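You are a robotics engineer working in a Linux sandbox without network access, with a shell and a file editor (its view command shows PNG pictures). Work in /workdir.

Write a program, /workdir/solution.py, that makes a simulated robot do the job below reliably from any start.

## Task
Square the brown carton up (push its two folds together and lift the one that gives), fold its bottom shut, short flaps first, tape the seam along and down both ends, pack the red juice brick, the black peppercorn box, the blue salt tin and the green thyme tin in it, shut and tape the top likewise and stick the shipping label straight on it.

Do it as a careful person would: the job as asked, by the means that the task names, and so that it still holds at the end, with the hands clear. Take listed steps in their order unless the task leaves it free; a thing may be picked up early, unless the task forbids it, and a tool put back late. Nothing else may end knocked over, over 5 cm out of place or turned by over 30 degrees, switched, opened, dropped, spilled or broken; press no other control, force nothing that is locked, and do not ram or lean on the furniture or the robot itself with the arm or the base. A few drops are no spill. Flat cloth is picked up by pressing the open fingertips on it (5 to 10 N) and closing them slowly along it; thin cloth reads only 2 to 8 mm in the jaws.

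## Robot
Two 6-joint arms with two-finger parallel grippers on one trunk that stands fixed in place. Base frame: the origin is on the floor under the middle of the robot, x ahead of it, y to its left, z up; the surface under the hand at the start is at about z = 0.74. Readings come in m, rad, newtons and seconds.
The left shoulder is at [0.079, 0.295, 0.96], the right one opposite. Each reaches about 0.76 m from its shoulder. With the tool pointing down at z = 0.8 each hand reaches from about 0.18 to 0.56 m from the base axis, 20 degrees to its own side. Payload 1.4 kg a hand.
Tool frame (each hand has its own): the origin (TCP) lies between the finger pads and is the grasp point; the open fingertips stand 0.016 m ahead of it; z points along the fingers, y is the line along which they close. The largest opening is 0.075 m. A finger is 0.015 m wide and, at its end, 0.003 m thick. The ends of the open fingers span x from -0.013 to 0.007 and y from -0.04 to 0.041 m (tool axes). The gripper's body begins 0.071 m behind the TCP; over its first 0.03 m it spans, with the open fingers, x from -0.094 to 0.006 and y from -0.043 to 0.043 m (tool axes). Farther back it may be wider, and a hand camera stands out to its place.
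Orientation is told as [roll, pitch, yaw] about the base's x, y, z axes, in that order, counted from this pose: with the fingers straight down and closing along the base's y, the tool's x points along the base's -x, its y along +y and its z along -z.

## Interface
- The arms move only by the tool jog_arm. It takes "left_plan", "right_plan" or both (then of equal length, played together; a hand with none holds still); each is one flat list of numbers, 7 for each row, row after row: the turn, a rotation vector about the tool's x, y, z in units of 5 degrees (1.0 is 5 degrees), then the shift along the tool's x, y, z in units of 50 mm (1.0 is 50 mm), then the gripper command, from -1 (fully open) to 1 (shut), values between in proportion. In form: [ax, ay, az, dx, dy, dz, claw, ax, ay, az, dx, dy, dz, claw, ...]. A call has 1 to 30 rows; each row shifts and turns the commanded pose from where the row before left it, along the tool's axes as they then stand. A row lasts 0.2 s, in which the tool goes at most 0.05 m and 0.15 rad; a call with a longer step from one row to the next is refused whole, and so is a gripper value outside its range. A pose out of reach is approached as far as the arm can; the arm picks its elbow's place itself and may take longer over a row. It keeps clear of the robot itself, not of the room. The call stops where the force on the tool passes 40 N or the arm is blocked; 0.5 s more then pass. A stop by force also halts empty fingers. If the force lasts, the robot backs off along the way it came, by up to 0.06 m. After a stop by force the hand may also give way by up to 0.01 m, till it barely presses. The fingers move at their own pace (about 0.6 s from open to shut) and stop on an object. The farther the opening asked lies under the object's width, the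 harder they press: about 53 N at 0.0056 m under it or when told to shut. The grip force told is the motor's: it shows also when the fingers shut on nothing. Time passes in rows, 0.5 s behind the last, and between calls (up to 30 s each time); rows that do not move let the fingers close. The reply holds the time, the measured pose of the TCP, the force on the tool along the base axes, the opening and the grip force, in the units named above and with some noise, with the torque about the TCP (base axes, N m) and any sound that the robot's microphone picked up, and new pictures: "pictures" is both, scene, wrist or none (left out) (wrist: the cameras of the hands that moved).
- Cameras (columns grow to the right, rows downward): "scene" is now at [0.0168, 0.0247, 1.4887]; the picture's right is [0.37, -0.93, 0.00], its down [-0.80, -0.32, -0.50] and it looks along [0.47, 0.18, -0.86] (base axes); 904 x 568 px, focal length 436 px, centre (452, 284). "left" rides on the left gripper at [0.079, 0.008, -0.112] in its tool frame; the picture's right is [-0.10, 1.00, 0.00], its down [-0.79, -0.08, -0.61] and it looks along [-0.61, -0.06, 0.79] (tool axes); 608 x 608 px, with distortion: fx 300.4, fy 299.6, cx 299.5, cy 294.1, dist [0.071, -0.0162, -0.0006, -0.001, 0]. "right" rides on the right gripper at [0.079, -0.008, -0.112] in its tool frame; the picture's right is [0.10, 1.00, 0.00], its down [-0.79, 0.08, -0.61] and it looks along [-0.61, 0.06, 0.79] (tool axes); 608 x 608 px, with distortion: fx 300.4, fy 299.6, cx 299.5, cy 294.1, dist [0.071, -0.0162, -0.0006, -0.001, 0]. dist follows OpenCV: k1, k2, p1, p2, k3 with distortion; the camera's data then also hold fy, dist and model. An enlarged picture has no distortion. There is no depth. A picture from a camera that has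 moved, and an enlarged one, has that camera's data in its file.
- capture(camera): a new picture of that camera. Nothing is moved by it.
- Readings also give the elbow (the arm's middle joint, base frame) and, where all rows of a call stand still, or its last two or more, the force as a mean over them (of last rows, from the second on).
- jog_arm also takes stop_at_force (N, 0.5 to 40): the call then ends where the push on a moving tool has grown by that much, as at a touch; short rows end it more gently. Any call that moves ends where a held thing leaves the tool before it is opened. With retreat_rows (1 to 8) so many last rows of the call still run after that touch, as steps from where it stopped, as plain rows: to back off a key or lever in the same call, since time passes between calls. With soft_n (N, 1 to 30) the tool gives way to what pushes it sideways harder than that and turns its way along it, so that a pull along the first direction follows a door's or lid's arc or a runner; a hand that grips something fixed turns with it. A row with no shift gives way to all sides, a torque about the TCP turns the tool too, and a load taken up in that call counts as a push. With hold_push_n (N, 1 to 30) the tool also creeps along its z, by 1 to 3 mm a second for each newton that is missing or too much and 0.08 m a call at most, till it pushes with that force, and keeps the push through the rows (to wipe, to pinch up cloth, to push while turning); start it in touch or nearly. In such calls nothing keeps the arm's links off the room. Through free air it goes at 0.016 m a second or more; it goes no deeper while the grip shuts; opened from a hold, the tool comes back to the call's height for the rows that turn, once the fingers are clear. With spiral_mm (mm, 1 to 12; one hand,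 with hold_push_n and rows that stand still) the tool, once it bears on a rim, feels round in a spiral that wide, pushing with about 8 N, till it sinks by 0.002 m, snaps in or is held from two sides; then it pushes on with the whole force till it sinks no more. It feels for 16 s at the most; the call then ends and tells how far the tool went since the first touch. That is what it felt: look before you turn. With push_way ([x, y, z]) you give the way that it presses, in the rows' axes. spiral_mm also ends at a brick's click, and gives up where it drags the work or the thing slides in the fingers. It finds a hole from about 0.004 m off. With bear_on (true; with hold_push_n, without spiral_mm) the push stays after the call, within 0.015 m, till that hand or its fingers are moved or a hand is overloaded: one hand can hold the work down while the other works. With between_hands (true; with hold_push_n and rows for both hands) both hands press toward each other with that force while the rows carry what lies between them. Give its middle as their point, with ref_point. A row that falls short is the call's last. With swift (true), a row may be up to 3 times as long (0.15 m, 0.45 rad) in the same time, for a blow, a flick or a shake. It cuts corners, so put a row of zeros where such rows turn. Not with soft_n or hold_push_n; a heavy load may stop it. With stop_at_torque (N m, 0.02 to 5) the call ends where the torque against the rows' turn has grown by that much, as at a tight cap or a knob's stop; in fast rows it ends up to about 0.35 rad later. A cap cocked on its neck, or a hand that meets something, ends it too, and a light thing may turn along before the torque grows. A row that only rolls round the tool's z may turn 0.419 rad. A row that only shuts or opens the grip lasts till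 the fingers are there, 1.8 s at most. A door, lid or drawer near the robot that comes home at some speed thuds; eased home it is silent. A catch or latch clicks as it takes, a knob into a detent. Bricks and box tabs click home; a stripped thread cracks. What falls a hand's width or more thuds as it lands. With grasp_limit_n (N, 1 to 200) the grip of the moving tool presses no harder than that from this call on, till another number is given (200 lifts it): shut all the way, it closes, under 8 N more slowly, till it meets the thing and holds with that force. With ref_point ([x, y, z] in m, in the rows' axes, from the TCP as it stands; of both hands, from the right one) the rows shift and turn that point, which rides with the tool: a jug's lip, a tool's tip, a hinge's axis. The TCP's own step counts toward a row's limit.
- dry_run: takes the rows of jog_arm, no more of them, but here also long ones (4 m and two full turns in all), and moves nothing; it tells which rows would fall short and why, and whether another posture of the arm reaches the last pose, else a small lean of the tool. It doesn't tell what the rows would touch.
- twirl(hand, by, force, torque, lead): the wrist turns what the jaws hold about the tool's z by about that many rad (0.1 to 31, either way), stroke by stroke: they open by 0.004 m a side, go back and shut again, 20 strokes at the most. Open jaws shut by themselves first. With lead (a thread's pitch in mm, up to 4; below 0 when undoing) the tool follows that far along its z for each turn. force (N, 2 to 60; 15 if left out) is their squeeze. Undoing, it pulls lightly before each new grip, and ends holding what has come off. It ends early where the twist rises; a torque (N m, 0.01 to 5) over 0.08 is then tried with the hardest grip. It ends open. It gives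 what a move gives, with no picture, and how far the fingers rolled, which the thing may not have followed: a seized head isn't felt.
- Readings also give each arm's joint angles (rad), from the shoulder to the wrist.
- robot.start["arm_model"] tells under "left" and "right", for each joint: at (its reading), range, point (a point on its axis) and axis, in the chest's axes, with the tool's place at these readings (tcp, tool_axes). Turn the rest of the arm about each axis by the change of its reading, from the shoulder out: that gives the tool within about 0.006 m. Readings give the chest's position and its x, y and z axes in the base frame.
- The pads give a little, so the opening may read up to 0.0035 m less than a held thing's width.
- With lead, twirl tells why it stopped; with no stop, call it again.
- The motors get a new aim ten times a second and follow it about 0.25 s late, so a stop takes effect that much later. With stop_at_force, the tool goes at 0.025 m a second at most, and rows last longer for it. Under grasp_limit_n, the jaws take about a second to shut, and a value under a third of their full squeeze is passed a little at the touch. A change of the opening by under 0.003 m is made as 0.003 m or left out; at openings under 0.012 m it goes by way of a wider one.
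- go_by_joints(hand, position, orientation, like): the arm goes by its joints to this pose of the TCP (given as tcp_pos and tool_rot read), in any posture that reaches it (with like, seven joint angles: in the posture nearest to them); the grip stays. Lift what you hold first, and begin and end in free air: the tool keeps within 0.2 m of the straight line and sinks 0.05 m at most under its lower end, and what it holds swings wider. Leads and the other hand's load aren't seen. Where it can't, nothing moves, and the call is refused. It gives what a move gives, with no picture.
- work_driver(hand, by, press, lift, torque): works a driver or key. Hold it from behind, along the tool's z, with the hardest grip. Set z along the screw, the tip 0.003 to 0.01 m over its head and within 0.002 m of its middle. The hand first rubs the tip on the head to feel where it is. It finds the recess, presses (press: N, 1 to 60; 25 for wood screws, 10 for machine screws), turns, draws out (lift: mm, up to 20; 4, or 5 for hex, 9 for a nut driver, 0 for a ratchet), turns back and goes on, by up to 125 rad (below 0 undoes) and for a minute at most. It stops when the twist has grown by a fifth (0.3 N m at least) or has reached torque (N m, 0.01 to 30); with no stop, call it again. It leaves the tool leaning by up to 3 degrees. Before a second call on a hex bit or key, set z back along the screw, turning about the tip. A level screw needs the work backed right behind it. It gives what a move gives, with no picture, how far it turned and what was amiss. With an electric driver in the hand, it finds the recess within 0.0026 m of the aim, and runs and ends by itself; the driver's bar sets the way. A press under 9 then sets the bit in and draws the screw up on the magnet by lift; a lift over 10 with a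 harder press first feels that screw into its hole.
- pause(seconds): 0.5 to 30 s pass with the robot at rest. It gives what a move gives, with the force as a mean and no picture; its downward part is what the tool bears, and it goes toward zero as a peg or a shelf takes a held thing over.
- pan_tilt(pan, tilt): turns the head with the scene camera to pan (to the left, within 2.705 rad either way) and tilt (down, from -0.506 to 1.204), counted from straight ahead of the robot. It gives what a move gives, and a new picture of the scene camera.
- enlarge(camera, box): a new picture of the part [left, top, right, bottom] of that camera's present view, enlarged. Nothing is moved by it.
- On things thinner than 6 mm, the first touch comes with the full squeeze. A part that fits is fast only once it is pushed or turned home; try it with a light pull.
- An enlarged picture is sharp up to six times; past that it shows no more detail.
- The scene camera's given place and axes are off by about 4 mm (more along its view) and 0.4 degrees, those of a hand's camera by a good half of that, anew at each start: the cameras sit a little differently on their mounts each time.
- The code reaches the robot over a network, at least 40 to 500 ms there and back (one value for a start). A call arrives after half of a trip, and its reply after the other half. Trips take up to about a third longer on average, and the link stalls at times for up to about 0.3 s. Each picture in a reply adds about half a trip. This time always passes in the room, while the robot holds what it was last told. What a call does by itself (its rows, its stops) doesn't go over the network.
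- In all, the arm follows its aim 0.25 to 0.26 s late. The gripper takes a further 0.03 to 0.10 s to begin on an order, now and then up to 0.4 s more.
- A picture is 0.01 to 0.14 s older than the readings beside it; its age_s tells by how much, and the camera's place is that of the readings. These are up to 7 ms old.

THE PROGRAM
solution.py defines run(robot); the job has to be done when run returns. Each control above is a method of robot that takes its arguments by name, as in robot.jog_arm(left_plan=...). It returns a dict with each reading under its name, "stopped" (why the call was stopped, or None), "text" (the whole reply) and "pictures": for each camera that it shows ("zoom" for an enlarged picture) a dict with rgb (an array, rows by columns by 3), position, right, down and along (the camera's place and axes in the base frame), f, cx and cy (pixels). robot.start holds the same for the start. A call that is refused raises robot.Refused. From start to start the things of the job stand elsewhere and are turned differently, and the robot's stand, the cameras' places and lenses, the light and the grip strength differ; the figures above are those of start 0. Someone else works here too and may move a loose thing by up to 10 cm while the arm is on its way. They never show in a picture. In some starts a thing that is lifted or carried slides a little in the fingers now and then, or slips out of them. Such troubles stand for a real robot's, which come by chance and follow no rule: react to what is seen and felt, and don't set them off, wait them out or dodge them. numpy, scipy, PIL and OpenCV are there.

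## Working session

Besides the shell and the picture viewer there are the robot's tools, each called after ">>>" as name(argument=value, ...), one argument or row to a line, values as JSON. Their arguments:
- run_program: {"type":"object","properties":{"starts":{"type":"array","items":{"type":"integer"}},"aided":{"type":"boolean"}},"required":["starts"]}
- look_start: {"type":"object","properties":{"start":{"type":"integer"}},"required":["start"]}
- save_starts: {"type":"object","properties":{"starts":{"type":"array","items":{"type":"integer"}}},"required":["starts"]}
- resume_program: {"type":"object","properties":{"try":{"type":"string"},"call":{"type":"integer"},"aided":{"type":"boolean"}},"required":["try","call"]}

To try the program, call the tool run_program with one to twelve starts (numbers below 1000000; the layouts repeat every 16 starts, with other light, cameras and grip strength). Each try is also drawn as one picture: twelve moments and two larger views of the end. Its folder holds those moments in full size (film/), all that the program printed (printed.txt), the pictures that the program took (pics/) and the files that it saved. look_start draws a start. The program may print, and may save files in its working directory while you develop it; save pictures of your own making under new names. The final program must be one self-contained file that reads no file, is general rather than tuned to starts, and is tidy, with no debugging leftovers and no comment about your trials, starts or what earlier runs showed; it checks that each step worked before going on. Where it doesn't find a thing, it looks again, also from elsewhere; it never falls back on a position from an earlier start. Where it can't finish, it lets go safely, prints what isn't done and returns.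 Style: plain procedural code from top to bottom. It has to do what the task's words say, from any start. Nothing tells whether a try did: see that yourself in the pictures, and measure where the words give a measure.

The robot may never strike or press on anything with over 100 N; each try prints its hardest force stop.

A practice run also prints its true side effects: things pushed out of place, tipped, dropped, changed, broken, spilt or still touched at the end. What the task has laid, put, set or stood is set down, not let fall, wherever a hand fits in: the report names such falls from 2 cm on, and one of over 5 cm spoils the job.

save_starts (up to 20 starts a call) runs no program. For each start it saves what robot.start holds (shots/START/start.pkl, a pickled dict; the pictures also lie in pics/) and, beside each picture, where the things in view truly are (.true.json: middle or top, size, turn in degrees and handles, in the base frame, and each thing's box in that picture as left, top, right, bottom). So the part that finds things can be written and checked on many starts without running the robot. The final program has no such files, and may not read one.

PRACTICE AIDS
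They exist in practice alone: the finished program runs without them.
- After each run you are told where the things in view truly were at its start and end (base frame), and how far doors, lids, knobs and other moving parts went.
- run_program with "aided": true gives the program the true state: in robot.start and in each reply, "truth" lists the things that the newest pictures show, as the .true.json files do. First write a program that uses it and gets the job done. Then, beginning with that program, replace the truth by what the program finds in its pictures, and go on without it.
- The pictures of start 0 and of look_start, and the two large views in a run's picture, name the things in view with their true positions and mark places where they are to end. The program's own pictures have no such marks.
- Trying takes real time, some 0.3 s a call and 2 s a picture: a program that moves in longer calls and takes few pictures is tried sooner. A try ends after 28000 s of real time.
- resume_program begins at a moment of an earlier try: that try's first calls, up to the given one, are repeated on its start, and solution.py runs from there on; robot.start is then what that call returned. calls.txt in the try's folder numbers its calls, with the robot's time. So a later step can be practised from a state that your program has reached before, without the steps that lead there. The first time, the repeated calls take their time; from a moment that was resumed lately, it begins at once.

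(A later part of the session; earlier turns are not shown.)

```bash
cd /workdir; cat src/d_square.py
```

```text
# ---- measuring the carton; its frame K is in its middle, with x toward the left wall and z toward the top
def carton_state(): return S['K'], S['skew'], S['flaps']
def set_carton(K, skew, flaps):
    S.update(K=K, skew=skew, flaps=np.array(flaps, float)); S['things']['carton'] = panels(*carton_state())
def stages(states):
    """The carton's boards, each with a frame for every one of these states."""
    return [(np.array([b[0] for b in same]), same[0][1]) for same in zip(*[panels(*state) for state in states])]
def resting(K, skew, flaps):
    """The carton's frame, moved up or down till its lowest corner is on the table."""
    return shifted(K, (TABLE - min(at(T, CORNERS * half)[:, 2].min() for T, half in panels(K, skew, flaps))) * Z)
def sheet():
    """The frame of the lying carton's front wall."""
    K = S['K']
    return place(*at(K, V(np.cos(S['skew']), -np.sin(S['skew']), 0) * WIDTH / 2)[:2], heading(K[:3, 2]))
def fit_carton(pic, K, skew, flaps, give_skew, give_flaps, reaches=(48, 32, 16, 8, 5)):
    """The carton's state near this one that best fits the picture, and the share of its outline that does."""
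    def state(x):
        a, T = skew + x[3], slid(K, x)
        if abs(K[2, 1]) > 0.7: T[2, 3] = TABLE + BOARD + np.sin(a) * WIDTH / 2
        return T, a, flaps + x[4:].reshape(2, 4)
    give_skew = 0.01 if S['taped'].any() else give_skew
    spread = np.r_[0.02, 0.02, 10 * D, give_skew * D, np.where(S['taped'][:, None], 0.01, give_flaps * np.ones((2, 4))).ravel() * D]
    fits = [fit_outline([pic], 'brown', lambda x: solids(panels(*state(x))), V(0, 0, 0, s * give_skew * D, *[0] * 8), spread, reaches, part=0.6) for s in (0, -1, 1)[:1 + 2 * (give_skew > 2)]]
    x, share = max(fits, key=lambda f: f[1])
    return state(x), share
RIM = np.array([(x, 1, 0, 1, 0, 0) for x in np.linspace(-0.9, 0.9, 20)] + [(x, y, 0, 0, 1, 0) for x in (-1, 1) for y in np.linspace(-0.5, 0.9, 7)])
def rim_shows(pic, boards, k):
    """How well the free rim of one board lies on steps in brightness, where the other boards don't hide it."""
    T, half = boards[k]; P = at(T, RIM[:, :3] * half); uv = pixel(pic, P); normal = unit(pixel(pic, P + 0.001 * RIM[:, 3:] @ T[:3, :3].T) - uv)[:, ::-1] * (1, -1)
    rays = P[:, None] + unit(pic['T'][:3, 3] - P)[:, None] * np.arange(0.005, 0.2, 0.004)[:, None]
    free = np.min([box_gap(b, rays).min(1) for b in boards[:k] + boards[k + 1:]], 0) > 0.0005
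    (_, one, clear), (_, two, _) = [edges(pic, tone(pic, 'bright'), uv, way * normal, 8) for way in (1, -1)]
    return np.mean(free * clear * (np.minimum(np.maximum(one, two) / 0.3, 1) - 0.4))
def short_flaps(pic, K, skew, flaps):
    """The flaps with the upper short ones put right, as these hardly show in the outline: the near one by its rim, and folded ones by the long flaps on them."""
    end = upper_end(K); near = ends(K)[0]; long = flaps[end, [0, 2]].max() / D
    angle = max(V(-56, -50, -44, -4, 0, 4, 40, 46, 52) * D, key=lambda a: rim_shows(pic, panels(K, skew, turned(flaps, end, {near: a})), 4 + 4 * end + near))
    if long < 5 and abs(angle - flaps[end, near]) > 25 * D: flaps = turned(flaps, end, {near: angle})
    return turned(flaps, end, {i: np.interp(long, (4, 8, 30, 45, 90), (48, 62, 82, 87, 90)) * D for i in (1, 3) if flaps[end, i] > 25 * D})
def carton_picture(K, half):
    """A close-up of the carton, with what else looks brown hidden: the floor, the walls, the tape roll and the red brick."""
    pic = close_up(K[:3, 3], half); behind = solids([(S['at']['table'] @ offset(0, -0.2, 0), TOP[1] + 0.2 * Y), S['things']['leaflet'][0]])
    pic['hidden'] |= 1 - paint(pic, behind) | paint(pic, [body for name in ('gun', 'red juice brick') for body in solids(S['things'].get(name, [])[:1])])
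    return pic
def carton_shows(guesses, skew, flaps):
    """Fit the carton's place, its skew and its flaps to a close-up, these within about so many degrees of one of the guesses; gives whether it fits."""
    pic = carton_picture(S['K'], 0.22)
    fits = [fit_carton(pic, *guess, skew, flaps) for guess in guesses]; state, share = fits[np.argmax([f[1] - 0.01 * k for k, f in enumerate(fits)])]
    P('  shares', np.round([f[1] for f in fits], 2))  # dev
    wide = carton_picture(S['K'], 0.4) if share < 0.7 else None
    for K, *shape in guesses if share < 0.7 else []:
        bodies = solids(panels(np.eye(4), *shape))
        K = max((refine([wide], 'brown', bodies, slid(K, x), 0.035) for x in itertools.product(V(0, -0.07, 0.07), V(0, -0.07, 0.07), V(0, -25, 25) * D)), key=lambda f: f[1])[0]
        pic = carton_picture(K, 0.22); state, share = max((state, share), fit_carton(pic, K, *shape, skew, flaps), key=lambda f: f[1])
    for i in (0, 2, 1, 3) * 2:
        K, a, f = state; end = int(K[2, 2] > 0.7)
        if share > 0.74 or S['taped'][end]: break
        fits = [fit_carton(pic, K, a, turned(f, end, {i: angle * D}), 1, 4, (10, 5)) for angle in range(-60, 91, 15)]
        state, share = max([(state, share), *[fit for fit in fits if fit[1] > share + 0.02]], key=lambda fit: fit[1])
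    if share > 0.55: set_carton(*state[:2], short_flaps(pic, *state) if abs(state[0][2, 2]) > 0.7 else state[2])
    report('measured %.2f' % share, pic)  # dev
    return share > 0.55
def measure(skew=1, flaps=1):
    """Look at the carton, also with the head turned if need be, and then at the loose things."""
    park(); guesses = [carton_state()] + S.pop('before', [])
    for turn in (0, 0.35, -0.35):
        if turn: turn_head(heading(S['K'][:3, 3]) + turn, 1.1)
        if carton_shows(guesses, skew + 10 * abs(turn), flaps + 20 * abs(turn)): break
    else: raise Failed('the carton cannot be made out')
    if turn: turn_head(S['pan'])
    watch()
    return True
def let_go():
    """Take the force off the empty hands, open them a little, and draw them back the way that has most room."""
    hands = [hand for hand in HANDS if S['held'][hand] is None]
    for hand in S['adrift']: attempt(settle, hand, joints(hand))
    for hand in hands: attempt(play, {hand: [joints(hand)]}, 0.1, {hand: max(S['width'][hand], min(opening(hand) + 0.012, 0.075))}, grasp_limit_n=200)
    for hand in hands:
        T = pose(hand)
        if gap(hand, joints(hand), skip=['arm']) > 0.04: continue
        options = ways(lambda back, up: [shifted(T, d * unit(up * Z - back * T[:3, 2])) for d in (0.03, 0.06)], (1, 0.3), (0, 0.5, 1))
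        attempt(go, hand, *pick(hand, np.eye(4), options, 0.005)[0])
    for hand in HANDS:
        if S['taken'][hand]: attempt(put_back, hand)
def attempt(step, *arguments, **named):
    """Do a step; gives what kept it from its end, if anything did."""
    try: step(*arguments, **named)
    except Failed as error:
        P('TROUBLE', error)  # dev
        return str(error)
def persist(step, done, tries=3, strict=False):
    """Do a step till the check after it holds."""
    for _ in range(tries):
        P('STEP', step.__name__, S['n'], round(S['last']['t']))  # dev
        before = carton_state(); trouble = attempt(step); S['before'] = [before]
        if trouble: let_go()
        good = done(); S.pop('before', None)
        if good and not (trouble and strict): return
    raise Failed(trouble or 'the check after it failed')
def best(*rated):
    """The ways among these that all can be gone."""
    if min(r[1] for r in rated) < -0.7: raise Failed('the hands cannot reach that')
    return rated
# ---- squaring the carton up
def sheet_room(C):
    """The room round the flat carton in this frame, which has to stay on the table."""
    return min(clearance([(C @ SHEET[0], SHEET[1])]), inside(at(C, SHEET[0][:3, 3])) - 0.05)
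def sheet_path(C, goal):
    """Frames on the flat carton's way to a goal: straight, or with its turn made at a spot that has room for it."""
    a, b = C @ SHEET[0], goal @ SHEET[0]; need = min(sheet_room(C), 0.012) - 0.002
    def path(spot):
        stops = [a, b] if spot is None else [a, frame(a[:3, :3], spot), frame(b[:3, :3], spot), b]
        count = lambda u, v: int(max(norm(u[:3, 3] - v[:3, 3]) / 0.02, norm(logm(u[:3, :3].T @ v[:3, :3])) / 0.1)) + 2
        return [C] + [between(u, v, t) @ inv(SHEET[0]) for u, v in zip(stops, stops[1:]) for t in np.linspace(0, 1, count(u, v))[1:]]
    spots = spread_over(a, V(0.24, 0.24), 0.03); prices = norm(spots - a[:3, 3]) + norm(spots - b[:3, 3])
    spot, rating = search(lambda p: (1 + (sheet_room(T) - need) / 0.01 for T in path(p)[::-1]), [None, *spots], np.r_[0, prices])
    return path(spot), rating
def dragging_ways(path):
    """For each hand, the best way for its open fingertips to ride on the flat carton through these frames."""
    frames = np.array([path[0], *path, path[-1]]); heights = [0.05] + [0.011] * len(path) + [0.05]; other = None
    spots = [V(x, y, 0) for x in (-0.09, 0, 0.09) for y in (0.065, -0.03, -0.12, -0.21)]; left = lambda p: at(path[len(path) // 2], p)[1]
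    for hand in ('right', 'left'):
        spots = sorted(spots, key=left, reverse=hand == 'left'); turn = -heading(frames[len(path) // 2][:3, 0]) / D
        options = ways(lambda p, lean, toward: [tool(lean, turn + toward, 180, *p[:2], z) for z in heights], spots[:6], (0, 14), (40,) if hand == 'right' else (-40,))
        W, rating = pick(hand, frames, options, 0.015, width=0.05, touch=['table'], skip=['carton'] + ['arm'] * (other is None), other=other)
        other = ik(hand, W[::2])[0]
        yield W, rating
def drag(path):
    """Drag the flat carton along this path under both hands' fingertips, as far as they can follow it."""
    count, rating = search(lambda n: (r for _, r in dragging_ways(path[:n])), range(len(path), 1, -1), np.linspace(0, 1, len(path) - 1))
    riders = {hand: W for hand, (W, rating) in zip(('right', 'left'), best(*dragging_ways(path[:count])))}
    for hand, W in riders.items(): travel(hand, W[0], 0.05)
    for hand, W in riders.items(): servo(hand, shifted(W[1], 0.012 * Z))
    play({hand: bear(hand, W[1], -6 * Z) for hand, W in riders.items()}, 0.05)
    play({hand: bear(hand, W[2:-1], -6 * Z + 2.5 * unit(np.diff(W[1:-1, :3, 3], axis=0) + 1e-6)) for hand, W in riders.items()}, 0.05)
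    loc(path[count - 1], 'dragged')  # dev
    play({hand: bear(hand, W[-2:]) for hand, W in riders.items()}, 0.08)
    set_carton(lying(path[count - 1], S['skew']), S['skew'], S['flaps'])
def pinch(half, side, slant, along, flip):
    """A pose in a flap's frame with the jaws near its corner, slanted from along the hinge toward the hinge."""
    z = V(-side * np.cos(slant * D), -np.sin(slant * D), 0)
    return frame(axes(z, np.cross(z, Z) * flip), V(side * (half - 0.018 - along), FLAP / 2 - 0.018, 0) + 0.012 * z)
def feel_flap(hand):
    if not 0.001 < opening(hand) < 0.006: raise Failed('the flap is not in the hand')
def grab_flap(hand): jaws(hand, 0); feel_flap(hand)
def turned(flaps, end, angles):
    flaps = flaps.copy()
    for i, a in angles.items(): flaps[end, i] = a
    return flaps
def raised(C, skew, angle=88):
    """The lying carton's state with these degrees of skew, and the back bottom flap raised by so many."""
    return lying(C, skew * D), skew * D, turned(S['flaps'], 0, {2: -angle * D})
def back_flap(*state): return panels(*raised(*state))[6][0]
def flap_edge(angle): return V(0.003 - HEIGHT / 2 - FLAP * np.cos(angle * D), -0.2, 0.006 + FLAP * np.sin(angle * D))
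def from_below(R, p): return frame(R, p + np.sign(R[2, 1]) * R[:, 1] * 0.02)
def opening_ways(C):
    """The right hand's way under the back flap and over with it, and the left hand's onto the back wall, onto the front flap, and to the left fold."""
    flaps = [back_flap(np.eye(4), *state) for state in ((2, 42), (2, 65), (2,), (30,), (60,), (85,), (105,), (120,), (135,), (88, 45))]
    def way(flip, toward, slant, lean):
        R = aim_axes(lean * D, toward * D, (toward + 90 * flip) * D); grip = pinch(0, -1, slant, 0.032, flip) @ offset(0, 0, -0.002)
        return [from_below(R, p) for p in (V(-0.145, -0.2, 0.04), V(-0.145, -0.2, 0), flap_edge(42))] + [F @ grip for F in flaps] + [flaps[-1] @ grip @ offset(0, 0, -0.045)]
    W, rating = pick('right', C, ways(way, (1, -1), (0, 12, -12, 24), (90, 78, 102, 66, 114, 126), (48, 54)), 0.015, width=0.04, touch=['table'], skip=['arm', 'carton']); Q = ik('right', W)[0]
    yield W, rating
    presses = ways(lambda y, lean, toward, camera: [tool(lean, toward, camera, -0.015, y, z) for z in (0.05, 0.011)], (-0.1, -0.085, -0.07), (12, 20, 26), (-60, -30, -90), (180, 135, -135, 90, -90))
    yield pick('left', C, presses, 0.02, width=0.04, touch=['table'], skip=['carton'], other=[*Q[:4], ik('right', shifted(W[2], C[:3, :3] @ V(0.02, 0.005, 0.02)))[0]])
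    pins = ways(lambda x, y, lean, toward, camera: [tool(lean, toward, camera, x, y, 0.004) @ offset(0, 0, -back) for back in (0.09, 0, 0, 0, 0, 0, 0, 0.09)], (-0.098, -0.108), (-0.07, -0.064), (48, 54, 42), (0, -12, -24, 12), (90, -90))
    yield pick('left', C, pins, 0.008, width=0, touch=['table', 'carton'], other=Q[5:10], carton=stages([raised(C, skew) for skew in (2, 2, 15, 30, 45, 75, 102, 58)]))
    stops = ways(lambda lean, toward, camera, x: [tool(lean, toward, camera, x, 0.114 + y, z) for y, z in ((0.03, 0.07), (0, 0), (0.05, 0.08))], (45, 50, 40), (-90, -75, -60, -45), (-90, -120, 180), (-0.03, 0, -0.06))
    yield pick('left', C, stops, 0.008, width=0, touch=['table', 'carton'], other=Q[7:10], carton=stages([raised(C, skew) for skew in (58, 102, 102)]))
def opening_rating(C):
    yield min(sheet_room(C), inside(at(C, [(-0.14, -0.2, 0), (-0.11, -0.07, 0), (-0.06, 0.115, 0)]))) / 0.015
    yield from (clearance(panels(*raised(C, skew))) / 0.015 for skew in (135, 90))
    yield from (r for _, r in opening_ways(C))
def opening_spots():
    """The frames that the flat carton may be opened in, and their prices."""
    C = sheet(); spots = [C] + [place(*p) for p in itertools.product(np.arange(0.42, 0.57, 0.02), np.arange(-0.13, 0.13, 0.025), np.arange(-32, 33, 8) * D)]
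    return spots, np.array([0] + [0.3 + 0.5 * norm((T - C)[:3, 3]) + 0.1 * norm(T[:3, 0] - C[:3, 0]) + 2 * abs(T[0, 3] - 0.485) for T in spots[1:]])
def flap_is_up(): return S['flaps'][0, 2] < -30 * D
def place_sheet():
    """Bring the lying carton to where both hands can work on it."""
    goal, rating = make_room(opening_rating, *opening_spots())
    P('  opening spot', np.round(goal[:2, 3], 3), round(heading(goal[:3, 0]) / D), round(rating, 2))  # dev
    for moves in range(4):
        if min(opening_rating(sheet())) > min(rating, 0.8) - 0.3 - 0.2 * moves: return
        if S['skew'] > 12 * D or flap_is_up(): move_carton(lying(goal, S['skew']), 0)
        else: drag(sheet_path(sheet(), goal)[0])
        measure()
def raise_flap(C, above, low, grip, up, down):
    """Hold the flat carton down, lift the back flap by its edge, and pinch it; gives the frame in which the carton then lies."""
    travel('left', up, 0.04); servo('left', shifted(down, 0.012 * Z)); push('left', down, -14 * Z); anchor = tip('left')
    def slip(): return (tip('left') - anchor) * V(1, 1, 0)
    def spot(*p): return from_below(low[:3, :3], at(C, *p) + slip())
    travel('right', above, 0.04); servo('right', shifted(low, 0.012 * Z)); push('right', low, -3 * Z, 0.04); floor = tip('right')[2] - low[2, 3]
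    go('right', shifted(low, 0.012 * Z))
    for x in (-0.14, -0.13, -0.12):
        servo('right', spot(x, -0.2, floor + 0.003), speed=0.03, limit=5)
        loc(C, 'slide %.4f' % floor)  # dev
    flat = S['flaps'][0, 2] > -6 * D; push('right', pose('right'), 3.5 * flat * C[:3, 0] - 1.5 * Z)
    error = (C[:3, :3].T @ (tip('right') - spot(flap_edge(0))[:3, 3]) + V(0.003, 0, 0.003)) * V(flat, 0, 1)
    loc(C, 'edge'); P('  error', np.round(error, 4))  # dev
    for angle in (8, 18, 30, 42, 30):
        servo('right', spot(flap_edge(angle) + error + min(angle, 18) * 0.0002 * X), limit=10)
        loc(C, 'flap')  # dev
    moved = slip() + C[:3, 0] * error[0]; servo('right', shifted(grip, moved), limit=6); grab_flap('right')
    C = shifted(C, moved); set_carton(*raised(C, 2, 42)); lift_off('left', shifted(down, slip()))
    return C
def lead(C, grip, skew, force, way):
    """Take the pinched back wall to this skew with this force, and with more of it along this way while it lags."""
    T = back_flap(C, skew) @ grip; A = C[:3, :3]
    for more in (0, 2, 4, 6, 8):
        push('right', T, A @ (force + more * way), 0.08); feel_flap('right')
        loc(C, 'lead %d %d' % (skew, more))  # dev
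        if dot(T[:3, 3] - tip('right'), A @ along_arc(skew)) < 0.01: return
    raise Failed('the walls do not give')
def along_arc(skew): return V(0, np.sin(skew * D), np.cos(skew * D))
def lift_wall(C, grip, skew, near, pin):
    """Pin the front flap on the table, and lift the back wall, so that the walls part; gives the frame in which the carton then lies."""
    travel('left', near, 0); go('left', shifted(pin, 0.012 * Z)); servo('left', shifted(pin, 0.008 * Z), limit=5); push('left', pin, -16 * Z); anchor = tip('left')
    loc(C, 'pinned')  # dev
    for angle in [a for a in (15, 30, 45, 60, 75, 90, 102) if a > skew]:
        play({'left': bear('left', pin, -16 * Z - 4 * np.sin(angle * D) * C[:3, 1]), 'right': bear('right', back_flap(C, angle - 8) @ grip, 4 * C[:3, :3] @ along_arc(angle))}, 0.08)
        lead(shifted(C, (tip('left') - anchor) * V(1, 1, 0)), grip, angle, 5 * along_arc(angle), along_arc(angle))
    moved = (tip('left') - anchor) * V(1, 1, 0); C = shifted(C, moved); pin = shifted(pin, moved)
    play({'left': bear('left', [pin] * 3, -14 * Z), 'right': bear('right', [back_flap(C, angle) @ grip for angle in (88, 73, 58)])}, 0.08); set_carton(*raised(C, 58))
    loc(C, 'back')  # dev
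    push('left', pin, 0 * Z); go('left', shifted(pin, 0.01 * Z), shifted(near, moved))
    return C
def push_folds(C, grip, above, stop, away):
    """Push the upper fold toward the lower one, against the left hand, and press it on over so far that the walls spring back to square."""
    A = C[:3, :3]; travel('left', above, 0); servo('left', shifted(stop, 0.015 * Z)); push('left', stop, A @ V(0, -1, -5)); C = shifted(C, 0.006 * A[:, 1])
    for angle, force in ((72, 4), (88, 6), (102, 8)):
        way = unit(0.085 * Y - (back_flap(np.eye(4), angle) @ grip)[:3, 3] * V(0, 1, 1)); push('left', stop, A @ V(0, -0.5 * force, -5)); lead(C, grip, angle, force * way, way)
    play({'left': bear('left', stop, -A[:, 1]), 'right': bear('right', back_flap(C, 106) @ grip, A @ V(0, 2.2, -12))}, 0.08); go('left', shifted(stop, A @ V(0, 0.015, 0.015)), away)
    set_carton(*raised(C, 106)); park('left')
    for angle in (116, 126, 133): lead(C, grip, angle, V(0, 1, -9), -Z)
    call('pause', seconds=25)
    play({'right': bear('right', [back_flap(C, angle) @ grip for angle in (126, 109, 92)], np.outer((-5, -3, -2), Z))}, 0.08)
    push('right', [back_flap(C, 90, angle) @ grip for angle in (66, 45)], -2 * Z); jaws('right', 0.03); go('right', back_flap(C, 90, 45) @ grip @ offset(0, 0, -0.045))
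    set_carton(*raised(C, 92, 45))
def open_carton():
    """Pinch the back flap and turn it upright; lift the back wall by it, and push the two folds together."""
    place_sheet(); C = start = sheet(); skew = S['skew'] / D; W, presses, pins, stops = [way for way, _ in best(*opening_ways(C))]; grip = inv(back_flap(C, 2, 42)) @ W[3]
    if flap_is_up():
        T = back_flap(C, skew, 42) @ grip; pinch_flap('right', T @ offset(0, 0, -0.045), T, 0.055)
    else: C = raise_flap(C, *W[:2], W[3], *presses); travel('left', shifted(pins[0], 0.1 * C[:3, 1] + 0.05 * Z), 0)
    loc(C, 'pinched')  # dev
    for angle in (58, 74, 88):
        T = back_flap(C, skew, angle) @ grip; push('right', T, -6 * Z, point=at(inv(T), at(C, 0, -0.2 + WIDTH * (1 - np.cos(skew * D)), 0)))
        loc(C, 'turn')  # dev
    feel_flap('right'); C = shifted(C, (tip('right') - T[:3, 3]) * V(1, 1, 0)); set_carton(*raised(C, skew))
    if skew < 50: C = lift_wall(C, grip, skew, *(C @ inv(start) @ pins[:2]))
    push_folds(C, grip, *(C @ inv(start) @ stops))
def squared():
    """Whether the carton is about square, whichever state a try has left it in."""
    guesses = [raised(sheet(), *state) for state in ((90, 45), (55, 45), (25, 45), (2, 45), (2, 20), (2, 0))]; set_carton(*min(guesses, key=lambda guess: abs(guess[1] - S['skew']))); S['before'] = guesses
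    return measure(10, some_flaps(0, [2], 10)) and 81 * D < S['skew'] < 103 * D
def some_flaps(end, which, degrees): return turned(np.ones((2, 4)), end, {i: degrees if i in which else 3 for i in range(4)})
def square_up():
    measure(); persist(open_carton, squared, 4)
```

```bash
cd /workdir; cat src/f_fold.py src/j_run.py src/z_dev.py
```

```text
# ---- carrying the carton by a flap
def upper_end(K): return int(K[2, 2] > 0)
def carton_path(K, goal):
    """The carton's frames on its way between two places, lifted only if it is to be tipped, and a rating of the room that it has."""
    shape = S['skew'], S['flaps']
    tipped = norm(K[2, :3] - goal[2, :3]) > 0.5; swung = [shifted(goal, sway * goal[:3, 1]) for sway in (-0.04, 0.04) if tipped and abs(goal[2, 2]) > 0.7]
    path = [K] + [shifted(resting(between(K, goal, t), *shape), (0.02 if tipped else 0.002) * Z) for t in np.linspace(0, 1, 7)] + [goal]
    return path, min([clearance(panels(T, *shape)) for T in path[2::2] + swung] + [inside(at(goal, CORNERS * V(0.065, 0.04, 0.03)))]) / 0.02
def landing(goal):
    """This frame for the carton, or one beside it that is wholly on the table if the carton is tipped on its way there."""
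    tipped = norm(S['K'][2, :3] - goal[2, :3]) > 0.5
    return shifted(goal, tipped * max(0.005 - inside(at(goal, CORNERS * V(LENGTH, WIDTH, HEIGHT) / 2)), 0) * S['at']['table'][:3, 0])
def carry_ways(goal, end):
    """The best pinch of each hand on each flap of one end, for the carton's way to this frame."""
    K = S['K']; skew, flaps = S['skew'], S['flaps']; goal = landing(goal); boards = panels(np.eye(4), skew, flaps); path, room = carton_path(K, goal)
    frames = np.array([K] + path + [goal]); moving = stages([(T, skew, flaps) for T in frames])
    for k in range(4 + 4 * end, 8 + 4 * end):
        F, half = boards[k]
        def way(*how):
            T = pinch(half[0], *how); back = shifted(T, -0.05 * T[:3, 2])
            return F @ np.array([back] + [T] * len(path) + [back])
        options = ways(way, (1, -1), (45, 60, 30, 75, 15, 90, 0, 105, -15), (0, 0.025, 0.05), (1, -1))
        for hand in HANDS:
            poses, rating = pick(hand, frames, options, 0.012, width=0.03, skip=['arm'], carton=moving[:k] + moving[k + 1:])
            yield poses, min(room, rating) - 0.1 * (flaps[end, k % 4] > -20 * D) - 0.3 * (flaps[end, k % 4] > 15 * D), hand
def move_carton(goal, end):
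    """Pinch a flap of one end, and carry the carton to this frame."""
    (near, grip, *way, down, off), _, hand = best(max(carry_ways(goal, end), key=lambda w: w[1]))[0]
    P('  move', hand, np.round(goal[:3, 3], 3), round(heading(goal[:3, 0]) / D), round(_, 2))  # dev
    pinch_flap(hand, near, grip); go(hand, *way); feel_flap(hand); go(hand, down, speed=0.05); servo(hand, down, limit=5); jaws(hand, 0.03)
    loc(np.eye(4), 'down')  # dev
    set_carton(landing(goal), S['skew'], S['flaps']); go(hand, off, speed=0.06)
def bring(goal, slack=1):
    """Bring the standing carton into this frame, unless it is there within so many times the usual."""
    def there(k=1): return S['K'][2, 2] * goal[2, 2] > 0.7 and norm((S['K'] - goal)[:3, 3]) < 0.02 * k and norm((S['K'] - goal)[:3, 0]) < 7 * D * k
    if not there(slack): persist(lambda: move_carton(goal, upper_end(goal)), lambda: measure(4, 6) and there(), 4)
def work(step, done, strict=False):
    """Do a step on the standing carton, which is first brought back to its spot if it has drifted far, or if a try has failed."""
    slacks = iter((2, 1, 1, 1))
    def placed_step(): attempt(bring, S['spot'], next(slacks)); step()
    persist(placed_step, done, 4, strict)
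def standing(x, y, turn, end):
    """The frame of the carton standing with this end up."""
    return resting(frame(rz(turn) @ rx(np.pi * (1 - end)), V(x, y, 1)), S['skew'], S['flaps'])
# ---- folding the flaps of the upper end
def hinge(K, i, way=1):
    """The frame at the middle of an upper flap's hinge: z up, and x inward, or outward for the other way."""
    T, half = panels(K, S['skew'])[i]
    return frame(rz(heading(-way * T[:3, 2])), T[:3, 3] + half[1] * Z)
def on_flap(angle, pitch, roll, camera, side, r, width):
    """The pose, in a hinge's frame, in which the outer finger's pad bears on the flap at this angle; the fingers lean inward by pitch, along the hinge by roll."""
    R = ry(-pitch * D) @ rx(roll * D) @ aim_axes(0, 0, camera * D)
    return frame(R, r * V(np.sin(angle), 0, np.cos(angle)) + BOARD / 2 * V(-np.cos(angle), 0, np.sin(angle)) + side * Y + np.sign(R[0, 1]) * R[:, 1] * width / 2)
def sweep(hand, K, i, states, width, r, pitches, rolls, sides, other=None, away=V(-0.04, 0, 0.07), sense=1, room=0.008):
    """The best way for this hand's outer pad to follow an upper flap through these states of the flaps, and its rating."""
    angles = np.array([sense * f[upper_end(K), i] for f in states]); angles[0] -= 9 * D
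    def way(pitch, roll, side, camera):
        T = [on_flap(a, p, roll, camera, side, r, width) for a, p in zip(angles, np.interp(angles, angles[[0, -1]], pitch))]
        return [shifted(T[0], V(-0.03, 0, 0.015))] + T + [shifted(T[-1], away)]
    moving = stages([(K, S['skew'], f) for f in [states[0], *states, states[-1]]])
    return pick(hand, hinge(K, i, sense), ways(way, pitches, rolls, sides, (90, -90)), room, width=width, touch=['carton'], tips=12, skip=['arm'] * (other is None), carton=moving,
                other=None if other is None else ik(OTHER[hand], other)[0])
def sides(K, flaps): return sorted(flaps, key=lambda i: -hinge(K, i)[1, 3])
def states(flaps, end, which, *rows): return [turned(flaps, end, dict(zip(which, np.array(row) * D))) for row in rows]
def follow(K, jobs, steps, hold=None, sense=1):
    """Let each hand lead its flap through these states, harder while it lags; a job is the flap, the way, the jaws' opening and the force."""
    end = upper_end(K)
    for k, f in enumerate(steps):
        inward = {hand: hinge(K, i, sense)[:3, :3] @ V(np.cos(f[end, i]), 0, -sense * np.sin(f[end, i])) for hand, (i, *_) in jobs.items()}; more = dict.fromkeys(jobs, 0)
        for _ in range(4):
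            aims = {}
            for hand, (i, W, width, force) in jobs.items():
                F = inward[hand] * (min(force, 1 + 2 * k) + more[hand]); aims[hand] = bear(hand, W[k + 1], F, -np.sign(W[k + 1][:3, 1] @ inward[hand]) * Y * width / 2)
                if hold is not None: aims[OTHER[hand]] = bear(OTHER[hand], hold, -F * V(1, 1, 0) - 7 * Z)
            play(aims, 0.07)
            loc(K, 'fold')  # dev
            lags = {hand: dot(W[k + 1][:3, 3] - tip(hand), inward[hand]) for hand, (_, W, *_) in jobs.items()}
            if max(lags.values()) < 0.012: break
            more = {hand: more[hand] + 3 * (lags[hand] > 0.012) for hand in jobs}
        if max(lags.values()) > 0.02: raise Failed('a flap is stuck')
def long_flaps(end, degrees): return some_flaps(end, (0, 2), degrees)
def ends(K): return sorted((1, 3), key=lambda i: hinge(K, i)[0, 3])
ROLLS = (0, 15, -15, 30, -30, 45, -45)
# How a pinched short flap goes on under the outer finger from half shut: its angle, the fingers' pitch and their opening.
PRESSES = [[(angle, -54 + (last + 54) * part, width) for angle, part, width in ((64, 0.33, 0.018), (76, 0.67, 0.028), (88, 1, 0.035))] for last in (0, -15, -30)]
def crease_way(hand, K, flaps, i, other=None):
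    """The best way for this hand to pinch an upper flap and turn it halfway in, and then to press a short flap down or to leave a long one."""
    end = upper_end(K); short = i % 2; first = [(a, -a, 0) for a in np.linspace(min(flaps[end, i] / D, 45), 54 if short else 58, 5 + 3 * (flaps[end, i] < -20 * D))]
    endings = PRESSES if short else [[(last, -last, 0)] for last in (74, 70, 66, 62)]
    def clear_of(T): return shifted(T, 0.042 * unit(unit(T[:3, 3] * V(1, 0, 1)) - T[:3, 2] / 2))
    def way(roll, side, camera, k):
        T = [on_flap(angle * D, pitch, roll, camera, side, 0.056, width) for angle, pitch, width in first + endings[k]]
        return [clear_of(T[0])] + T + [shifted(T[-1], V(-0.02, 0, 0.075)) if short else clear_of(T[-1])]
    yielding = turned(flaps, end, {k: 70 * D for k in (0, 2) if flaps[end, k] > 35 * D})
    moving = stages([(K, S['skew'], turned(yielding, end, {i: angle * D})) for angle, *_ in [first[0], *first, *endings[0], [42 if short else 66]]])
    rolls, sides = (ROLLS + (60, -60), (0, 0.02, -0.02, 0.04, -0.04)) if short else ((70, -70, 60, -60, 50, -50, 40, -40), (0.088, -0.088, 0.078, -0.078))
    poses, prices, which = ways(way, rolls, sides, (90, -90), range(len(endings))); options = poses, prices + (not short) * 0.0012 * (np.arange(len(poses)) % 4), which
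    return pick(hand, hinge(K, i), options, 0.012, width=0.035 if short else 0.01, touch=['carton'], tips=12, skip=['arm'] * (other is None), other=other, carton=moving)
def pinch_flap(hand, near, grip, width=0.04): travel(hand, near, width); go(hand, grip, speed=0.06); servo(hand, grip, limit=4); grab_flap(hand)
def turn_flap(hand, i, way, lever):
    """Turn a pinched upper flap along this way, pressing the carton on the table so far inward of the hinge."""
    for T in way:
        push(hand, T, -7 * Z, point=at(inv(T), at(hinge(S['K'], i), lever, 0, 0))); feel_flap(hand)
        loc(S['K'], 'turn')  # dev
def press_down(hand, T, forces, **kw):
    """Press the fingertips down to this pose, harder while they stay above it."""
    for force in forces:
        push(hand, T, -force * Z, **kw)
        loc(S['K'], 'press')  # dev
        if tip(hand)[2] - T[2, 3] < 0.007: return
def set_flaps(angles): set_carton(S['K'], S['skew'], turned(S['flaps'], upper_end(S['K']), {i: a * D for i, a in angles.items()}))
def crease(i):
    """Fold a short upper flap in with one hand, and let it spring back to about half shut."""
    way, _, hand = best(max([(*crease_way(hand, S['K'], S['flaps'], i), hand) for hand in HANDS], key=lambda w: w[1]))[0]
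    pinch_flap(hand, *way[:2]); turn_flap(hand, i, way[2:-4], 0.04)
    for T, (_, _, width) in zip(way[-4:-1], PRESSES[0]): press_down(hand, T, (5, 8, 11), widths={hand: width})
    play({hand: bear(hand, way[-2:-5:-1])}, 0.08); go(hand, way[-1]); set_flaps({i: 45})
def long_flap_ways(K, flaps, i, other=None):
    """The left hand's way to turn a long flap halfway in, and the right hand's way to press it flat."""
    L, rating = crease_way('left', K, flaps, i, other); yield L, rating
    turn = unit(at(inv(hinge(K, i)), L[-2][:3, 3]) * V(1, 0, 1)); on = 0.055 * turn + 0.002 * Z
    moving = stages([(K, S['skew'], turned(flaps, upper_end(K), {i: angle})) for angle in (np.arccos(turn[2]), np.arccos(turn[2]), 90 * D, 44 * D)])
    def way(side, lean, toward, camera): return [tool(lean, toward, camera, p + side * Y) for p in (on + 0.035 * Z, on, V(0.056, 0, 0.002), V(0.036, 0, 0.07))]
    options = ways(way, (0, 0.025, -0.025, 0.05, -0.05), (8, 18, 28), range(0, 360, 45), (0, 90, 180, -90))
    yield pick('right', hinge(K, i), options, 0.012, width=0, touch=['carton'], other=ik('left', L[-2:])[0], carton=moving)
def fold_long_flap(i, L, R, *leave):
    """Turn a long flap halfway in with the left hand; let the right hand leave what it holds, and press the flap flat."""
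    lever = 0.02 if S['flaps'][upper_end(S['K']), i] < -20 * D else 0.05
    pinch_flap('left', *L[:2]); turn_flap('left', i, L[2:-2], lever); set_flaps({i: 58})
    for T in leave: go('right', T)
    turn_flap('left', i, L[-2:-1], lever); set_flaps({i: 66})
    travel('right', R[0], 0); servo('right', between(R[0], R[1], 0.6)); push('right', R[1], -6 * Z)
    loc(S['K'], 'both')  # dev
    push('left', L[-2], 0 * Z); jaws('left', 0.014); go('left', L[-1]); press_down('right', R[2], (13, 17, 21))
    play({'right': bear('right', R[[1, 3]], np.outer((-2, 0), Z))}, 0.06); set_flaps({i: 44, 1: 87, 3: 87})
def locking_ways(K, flaps):
    """The right hand's way down with the far short flap, the left hand's with the near one, and the ways with the left long flap."""
    end = upper_end(K); near, far = ends(K); long = sides(K, (0, 2))[0]; a, b = flaps[end, [near, far]] / D
    steps = states(flaps, end, (near, far), (a, b), (65, b + 3), (80, b + 10), (92, 68), (92, 82), (92, 92))
    way = np.sign(hinge(K, far)[:3, 1] @ hinge(K, long)[:3, 0]); later = states(steps[-1], end, [long], [20], [40], [60])
    R, rating = sweep('right', K, far, steps + later, 0.075, 0.067, [(p, 0) for p in (0, -15)], -way * V(20, 25, 15), way * V(0.034, 0.028), away=0.1 * Z, room=0.004); yield R, rating, steps
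    yield sweep('left', K, near, steps, 0.03, 0.05, [(p, p) for p in (45, 55, 35)], ROLLS, way * V(0.012, 0.022), R[4:7])
    yield from long_flap_ways(K, steps[-1], long, ik('right', R[-2:])[0])
def lock_short_flaps():
    """Hold both short flaps down with the right hand's open fingers, and fold the left long flap over them."""
    K = S['K']; near, far = ends(K); (R, _, steps), (L, _), (turn, _), (press, _) = best(*locking_ways(K, S['flaps']))
    travel('right', R[0], 0.075); travel('left', L[0], 0.03); servo('right', R[1])
    follow(K, {'left': (near, L, 0.03, 5), 'right': (far, R, 0.075, 3)}, steps)
    push('right', R[-2], -4 * Z); go('left', L[-1]); set_carton(K, S['skew'], steps[-1])
    loc(K, 'held')  # dev
    fold_long_flap(sides(K, (0, 2))[0], turn, press, R[-1])
def shut_end():
    """Fold the upper end shut, short flaps first."""
    end = upper_end(S['K']); left, right = sides(S['K'], (0, 2))
    def folded(i): return measure(3, some_flaps(end, [i], 12)) and S['flaps'][end, i] > 30 * D
    for i in ends(S['K']): work(lambda: crease(i), lambda: folded(i))
    mark('creased%d' % end)  # dev
    work(lock_short_flaps, lambda: folded(left) and S['flaps'][end, [1, 3]].min() > 75 * D)
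    mark('locked%d' % end)  # dev
    work(lambda: fold_long_flap(right, *[way for way, _ in best(*long_flap_ways(S['K'], S['flaps'], right))]), lambda: folded(right))
# ---- turning the carton over
def clasp(side, way, along):
    """A pose in the carton's frame with the open fingertips on a long wall; the fingers slant a little toward a heading in that wall."""
    z = V(np.cos(way * D), 0, np.sin(way * D)) * np.sin(14 * D) - side * np.cos(14 * D) * Y
    return frame(axes(z, side * Y), V(along, side * (WIDTH / 2 + BOARD + 0.001), 0.01))
def tipping_ways(spot):
    """The carton's way to this place, and on over its far end; and each hand's best clasp for that."""
    K = S['K']; ahead = np.sign(K[0, 0]); square = frame(rz(heading(spot[:3, 0]) - heading(ahead * K[:3, 0])) @ K[:3, :3], V(*spot[:2, 3], K[2, 3]))
    path, room = carton_path(square, resting(square @ frame(ry(-ahead * 90 * D), 0 * Z), S['skew'], S['flaps'])); yield path[-1], room
    for hand, side in zip(HANDS, np.sign(K[1, 1]) * V(1, -1)):
        def way(toward):
            T = clasp(side, toward, -0.03 * ahead); back = shifted(T, side * 0.03 * Y); W = [G @ T for G in path]
            return [frame(W[0][:3, :3], at(K, p[:3, 3])) for p in (back, T)] + W + [path[-1] @ back]
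        yield pick(hand, np.eye(4), ways(way, range(0, 360, 10)), 0.012, width=0.04, skip=['arm', 'carton'])
def tip_over():
    """Take the carton between both hands by its long walls, and lay it on its far end."""
    places = list(itertools.product(np.arange(0.37, 0.52, 0.03), (0, 0.02, -0.02), V(0, 3, -3, 6, -6) * D))
    spot, rating = make_room(lambda T: (r for _, r in tipping_ways(T)), [place(*p) for p in places], [norm(V(x - 0.43, y)) + abs(t) / 2 for x, y, t in places])
    (goal, _), (L, _), (R, _) = best(*tipping_ways(spot))
    P('  tip', np.round(spot[:2, 3], 3), rating)  # dev
    def hold(k, force, speed=0.08):
        F = force * unit((L[k] - R[k])[:3, 3]); play({'left': bear('left', L[k], -F), 'right': bear('right', R[k], F)}, speed)
        loc(np.eye(4), k)  # dev
    travel('left', L[0], 0.04); travel('right', R[0], 0.04)
    for hand, W in zip(HANDS, (L, R)): servo(hand, between(W[0], W[1], 0.5))
    hold(1, 5, 0.03); hold(2, 6, 0.04); hold(2, 9)
    if abs(norm(tip('left') - tip('right')) - WIDTH - 2 * BOARD) > 0.015: raise Failed('the carton is not between the hands')
    for k in range(3, len(L) - 1): hold(k, 9)
    hold(-2, 0, 0.03); play({'left': bear('left', L[-1]), 'right': bear('right', R[-1])}, 0.06)
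    set_carton(goal, S['skew'], S['flaps'])
# ---- the job
def work_rating(K):
    """How well the upper end can be folded and taped with the carton in this frame."""
    end = upper_end(K); left, right = sides(K, (0, 2)); flaps = turned(S['flaps'], end, {left: -47 * D})
    creased = turned(flaps, end, {1: 48 * D, 3: 48 * D}); locked = turned(flaps, end, {1: 86 * D, 3: 86 * D, left: 44 * D})
    if end: yield clearance(panels(K, S['skew'], turned(flaps, end, {left: -85 * D}))) / 0.05
    yield from (way[1] for way in taping_ways(K, locked))
    yield from (way[1] + 0.3 for way in [*[crease_way('right', K, flaps, i) for i in (1, 3)], *locking_ways(K, creased), *long_flap_ways(K, locked, right)])
def stand(end):
    """Stand the carton where the hands can work on it, with this end up."""
    spots = np.array(list(itertools.product((0.42, 0.435, 0.45 if end else 0.405), np.arange(-0.085 + 0.04 * end, 0.06, 0.02), (160, 155, 165) + (-20, -25, -15) * end)))
    prices = 3 * norm(spots[:, :2] - V(0.42, -0.045)) + np.abs(spots[:, 2] % 180 - 160) / 150
    def rate(K):
        yield carton_path(S['K'], K)[1]
        yield from work_rating(K)
        yield max(way[1] for way in carry_ways(K, end)) + 0.1
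    S['spot'] = make_room(rate, [standing(x, y, turn * D, end) for x, y, turn in spots], prices)[0]; bring(S['spot'])
def turn_over():
    persist(tip_over, lambda: measure(1, 6) and abs(S['K'][2, 2]) < 0.7)
    mark('tipped')  # dev
    stand(1)
STEPS = [('finding the things', survey), ('making room', lambda: (clear_items(), clear_gun())), ('squaring the carton up', square_up), ('standing it bottom up', lambda: stand(0)),
         ('folding the bottom', shut_end), ('taping the bottom', tape_seam), ('turning the carton over', turn_over), ('packing', pack), ('folding the top', shut_end), ('taping the top', tape_seam),
         ('sticking the label on', stick_label), ('putting the gun back', lambda: move_gun(S['home']['gun']))]
def run(robot):
    begin(robot)
    first = restore()  # dev
    for k, (name, step) in enumerate(STEPS):
        if k < first or k > LAST: continue  # dev
        S['step'] = k; P('BEGIN', name, S['n'], round(S['last']['t']))  # dev
        trouble = attempt(step)
        if trouble:
            let_go(); attempt(park); print('Stopped, as %s. Not done: %s.' % (trouble, ', '.join(name for name, _ in STEPS[k:])))
            P('FAILED', name, trouble)  # dev
            return
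        S['step'] = k + 1; mark('s%d' % (k + 1))  # dev
    P('DONE')  # dev
# ---- practice only
WHICH = []
def why(hand, poses, enough, skip=(), force=None, **kw):
    q, m = ik(hand, np.array(poses)); names = list(S['things']) + ['arm']; out = {'reach': (round(m.min(), 2), int(m.argmin()), np.round(q[m.argmin()], 1).tolist())} if m.min() < enough * 10 else {}
    base = gap(hand, q, skip=names, **kw)
    for n in names + ['self']:
        g = gap(hand, q, skip=[k for k in names if k != n or k in skip], **kw); g = g if n == 'self' else np.where(g < base, g, 1)
        if g.min() < enough: out[n] = (round(g.min(), 3), int(g.argmin()))
    return str(out).replace('np.float64', '')
TR = {}
def truth():
    T = {t['name'].replace('brown carton ', ''): t for t in S['last'].get('truth', [])}; TR.update(T)
    return T
def show(tag=''):
    T = truth(); c = T.get('brown carton')
    P('   T', tag, (c['centre'], c['yaw'], c['tilt']) if c else None, ' '.join('%s:%.0f' % (''.join(w[0] for w in n.split()), t['now']) for n, t in sorted(T.items()) if abs(t.get('now', 0)) > 2 and n not in ('back wall',)))
def true_frame(name): return frame(rz(TR[name]['yaw'] * D), TR[name]['centre'])
MARKS = {}
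def mark(name):
    MARKS[name] = pickle.dumps(({k: v for k, v in S.items() if k not in ('robot', 'last')}, TR)); P('MARK', name, S['n'])
    pickle.dump(MARKS, open('marks.pkl', 'wb'))
def restore():
    import base64, zlib
    truth()
    if 'STATE' not in globals(): return 0
    s, t = pickle.loads(zlib.decompress(base64.b64decode(STATE[1]))); S.update(s); TR.update(t); S['sent'] = s.get('sent', dict(s['aim'])); S['taped'] = s['taped'] if np.ndim(s.get('taped')) else np.array([s['step'] > 5, s['step'] > 9])
    return S['step']
LAST = 99
import pickle
np.set_printoptions(suppress=True, precision=4, linewidth=200)
LOG = []
def P(*a):
    if not LOG: LOG.append(open('log.txt', 'w'))
    print(*a, file=LOG[0], flush=True)
def loc(C,tag):
    show(tag);P('      ',*['%s %s %s'%(h[0],np.round(at(inv(C),tip(h)),3),np.round(C[:3,:3].T@felt(h),1)) for h in HANDS])
def draw(pic,solids,name):
    im=np.ascontiguousarray(pic['rgb'].astype(np.uint8)[:,:,::-1]);im[pic['hidden']>0,0]=140
    for group in solids:
        for u in outline(pic,group)[3]: cv2.circle(im,tuple(int(a) for a in u),1,(255,255,0),-1)
    cv2.imwrite(name,im)
def report(tag,pic=None):
    T,h=S['things']['carton'][0];c=truth().get('brown carton')
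    P('  ==',tag,'front wall err',c and np.round((T[:3,3]-c['centre'])*1e3),'K',np.round(S['K'][:3,3],3),'long axis %.1f skew %.1f'%(heading(S['K'][:3,0])/D,S['skew']/D),np.round(S['flaps']/D).astype(int).tolist());show()
    if pic is not None: draw(pic,[solids(S['things']['carton'])],'fit_%03d.jpg'%S['n'])
def versus(name,T,tag=''):
    t=TR.get({'gun': 'red tape gun', 'label': 'shipping label', 'carton': 'brown carton'}.get(name, name))
    e=t and wrap(heading(T[:3,0])-t['yaw']*D-np.pi/2*(name in ('label','carton')))
    P('  at',name.split()[0],tag,np.round(T[:3,3],3),round(heading(T[:3,0])/D),*(('err',np.round((T[:3,3]-t['centre'])*1e3).astype(int),0 if 'tin' in name else round((wrap(2*e)/2 if name in ITEMS else e)/D,1)) if t else ()))
```

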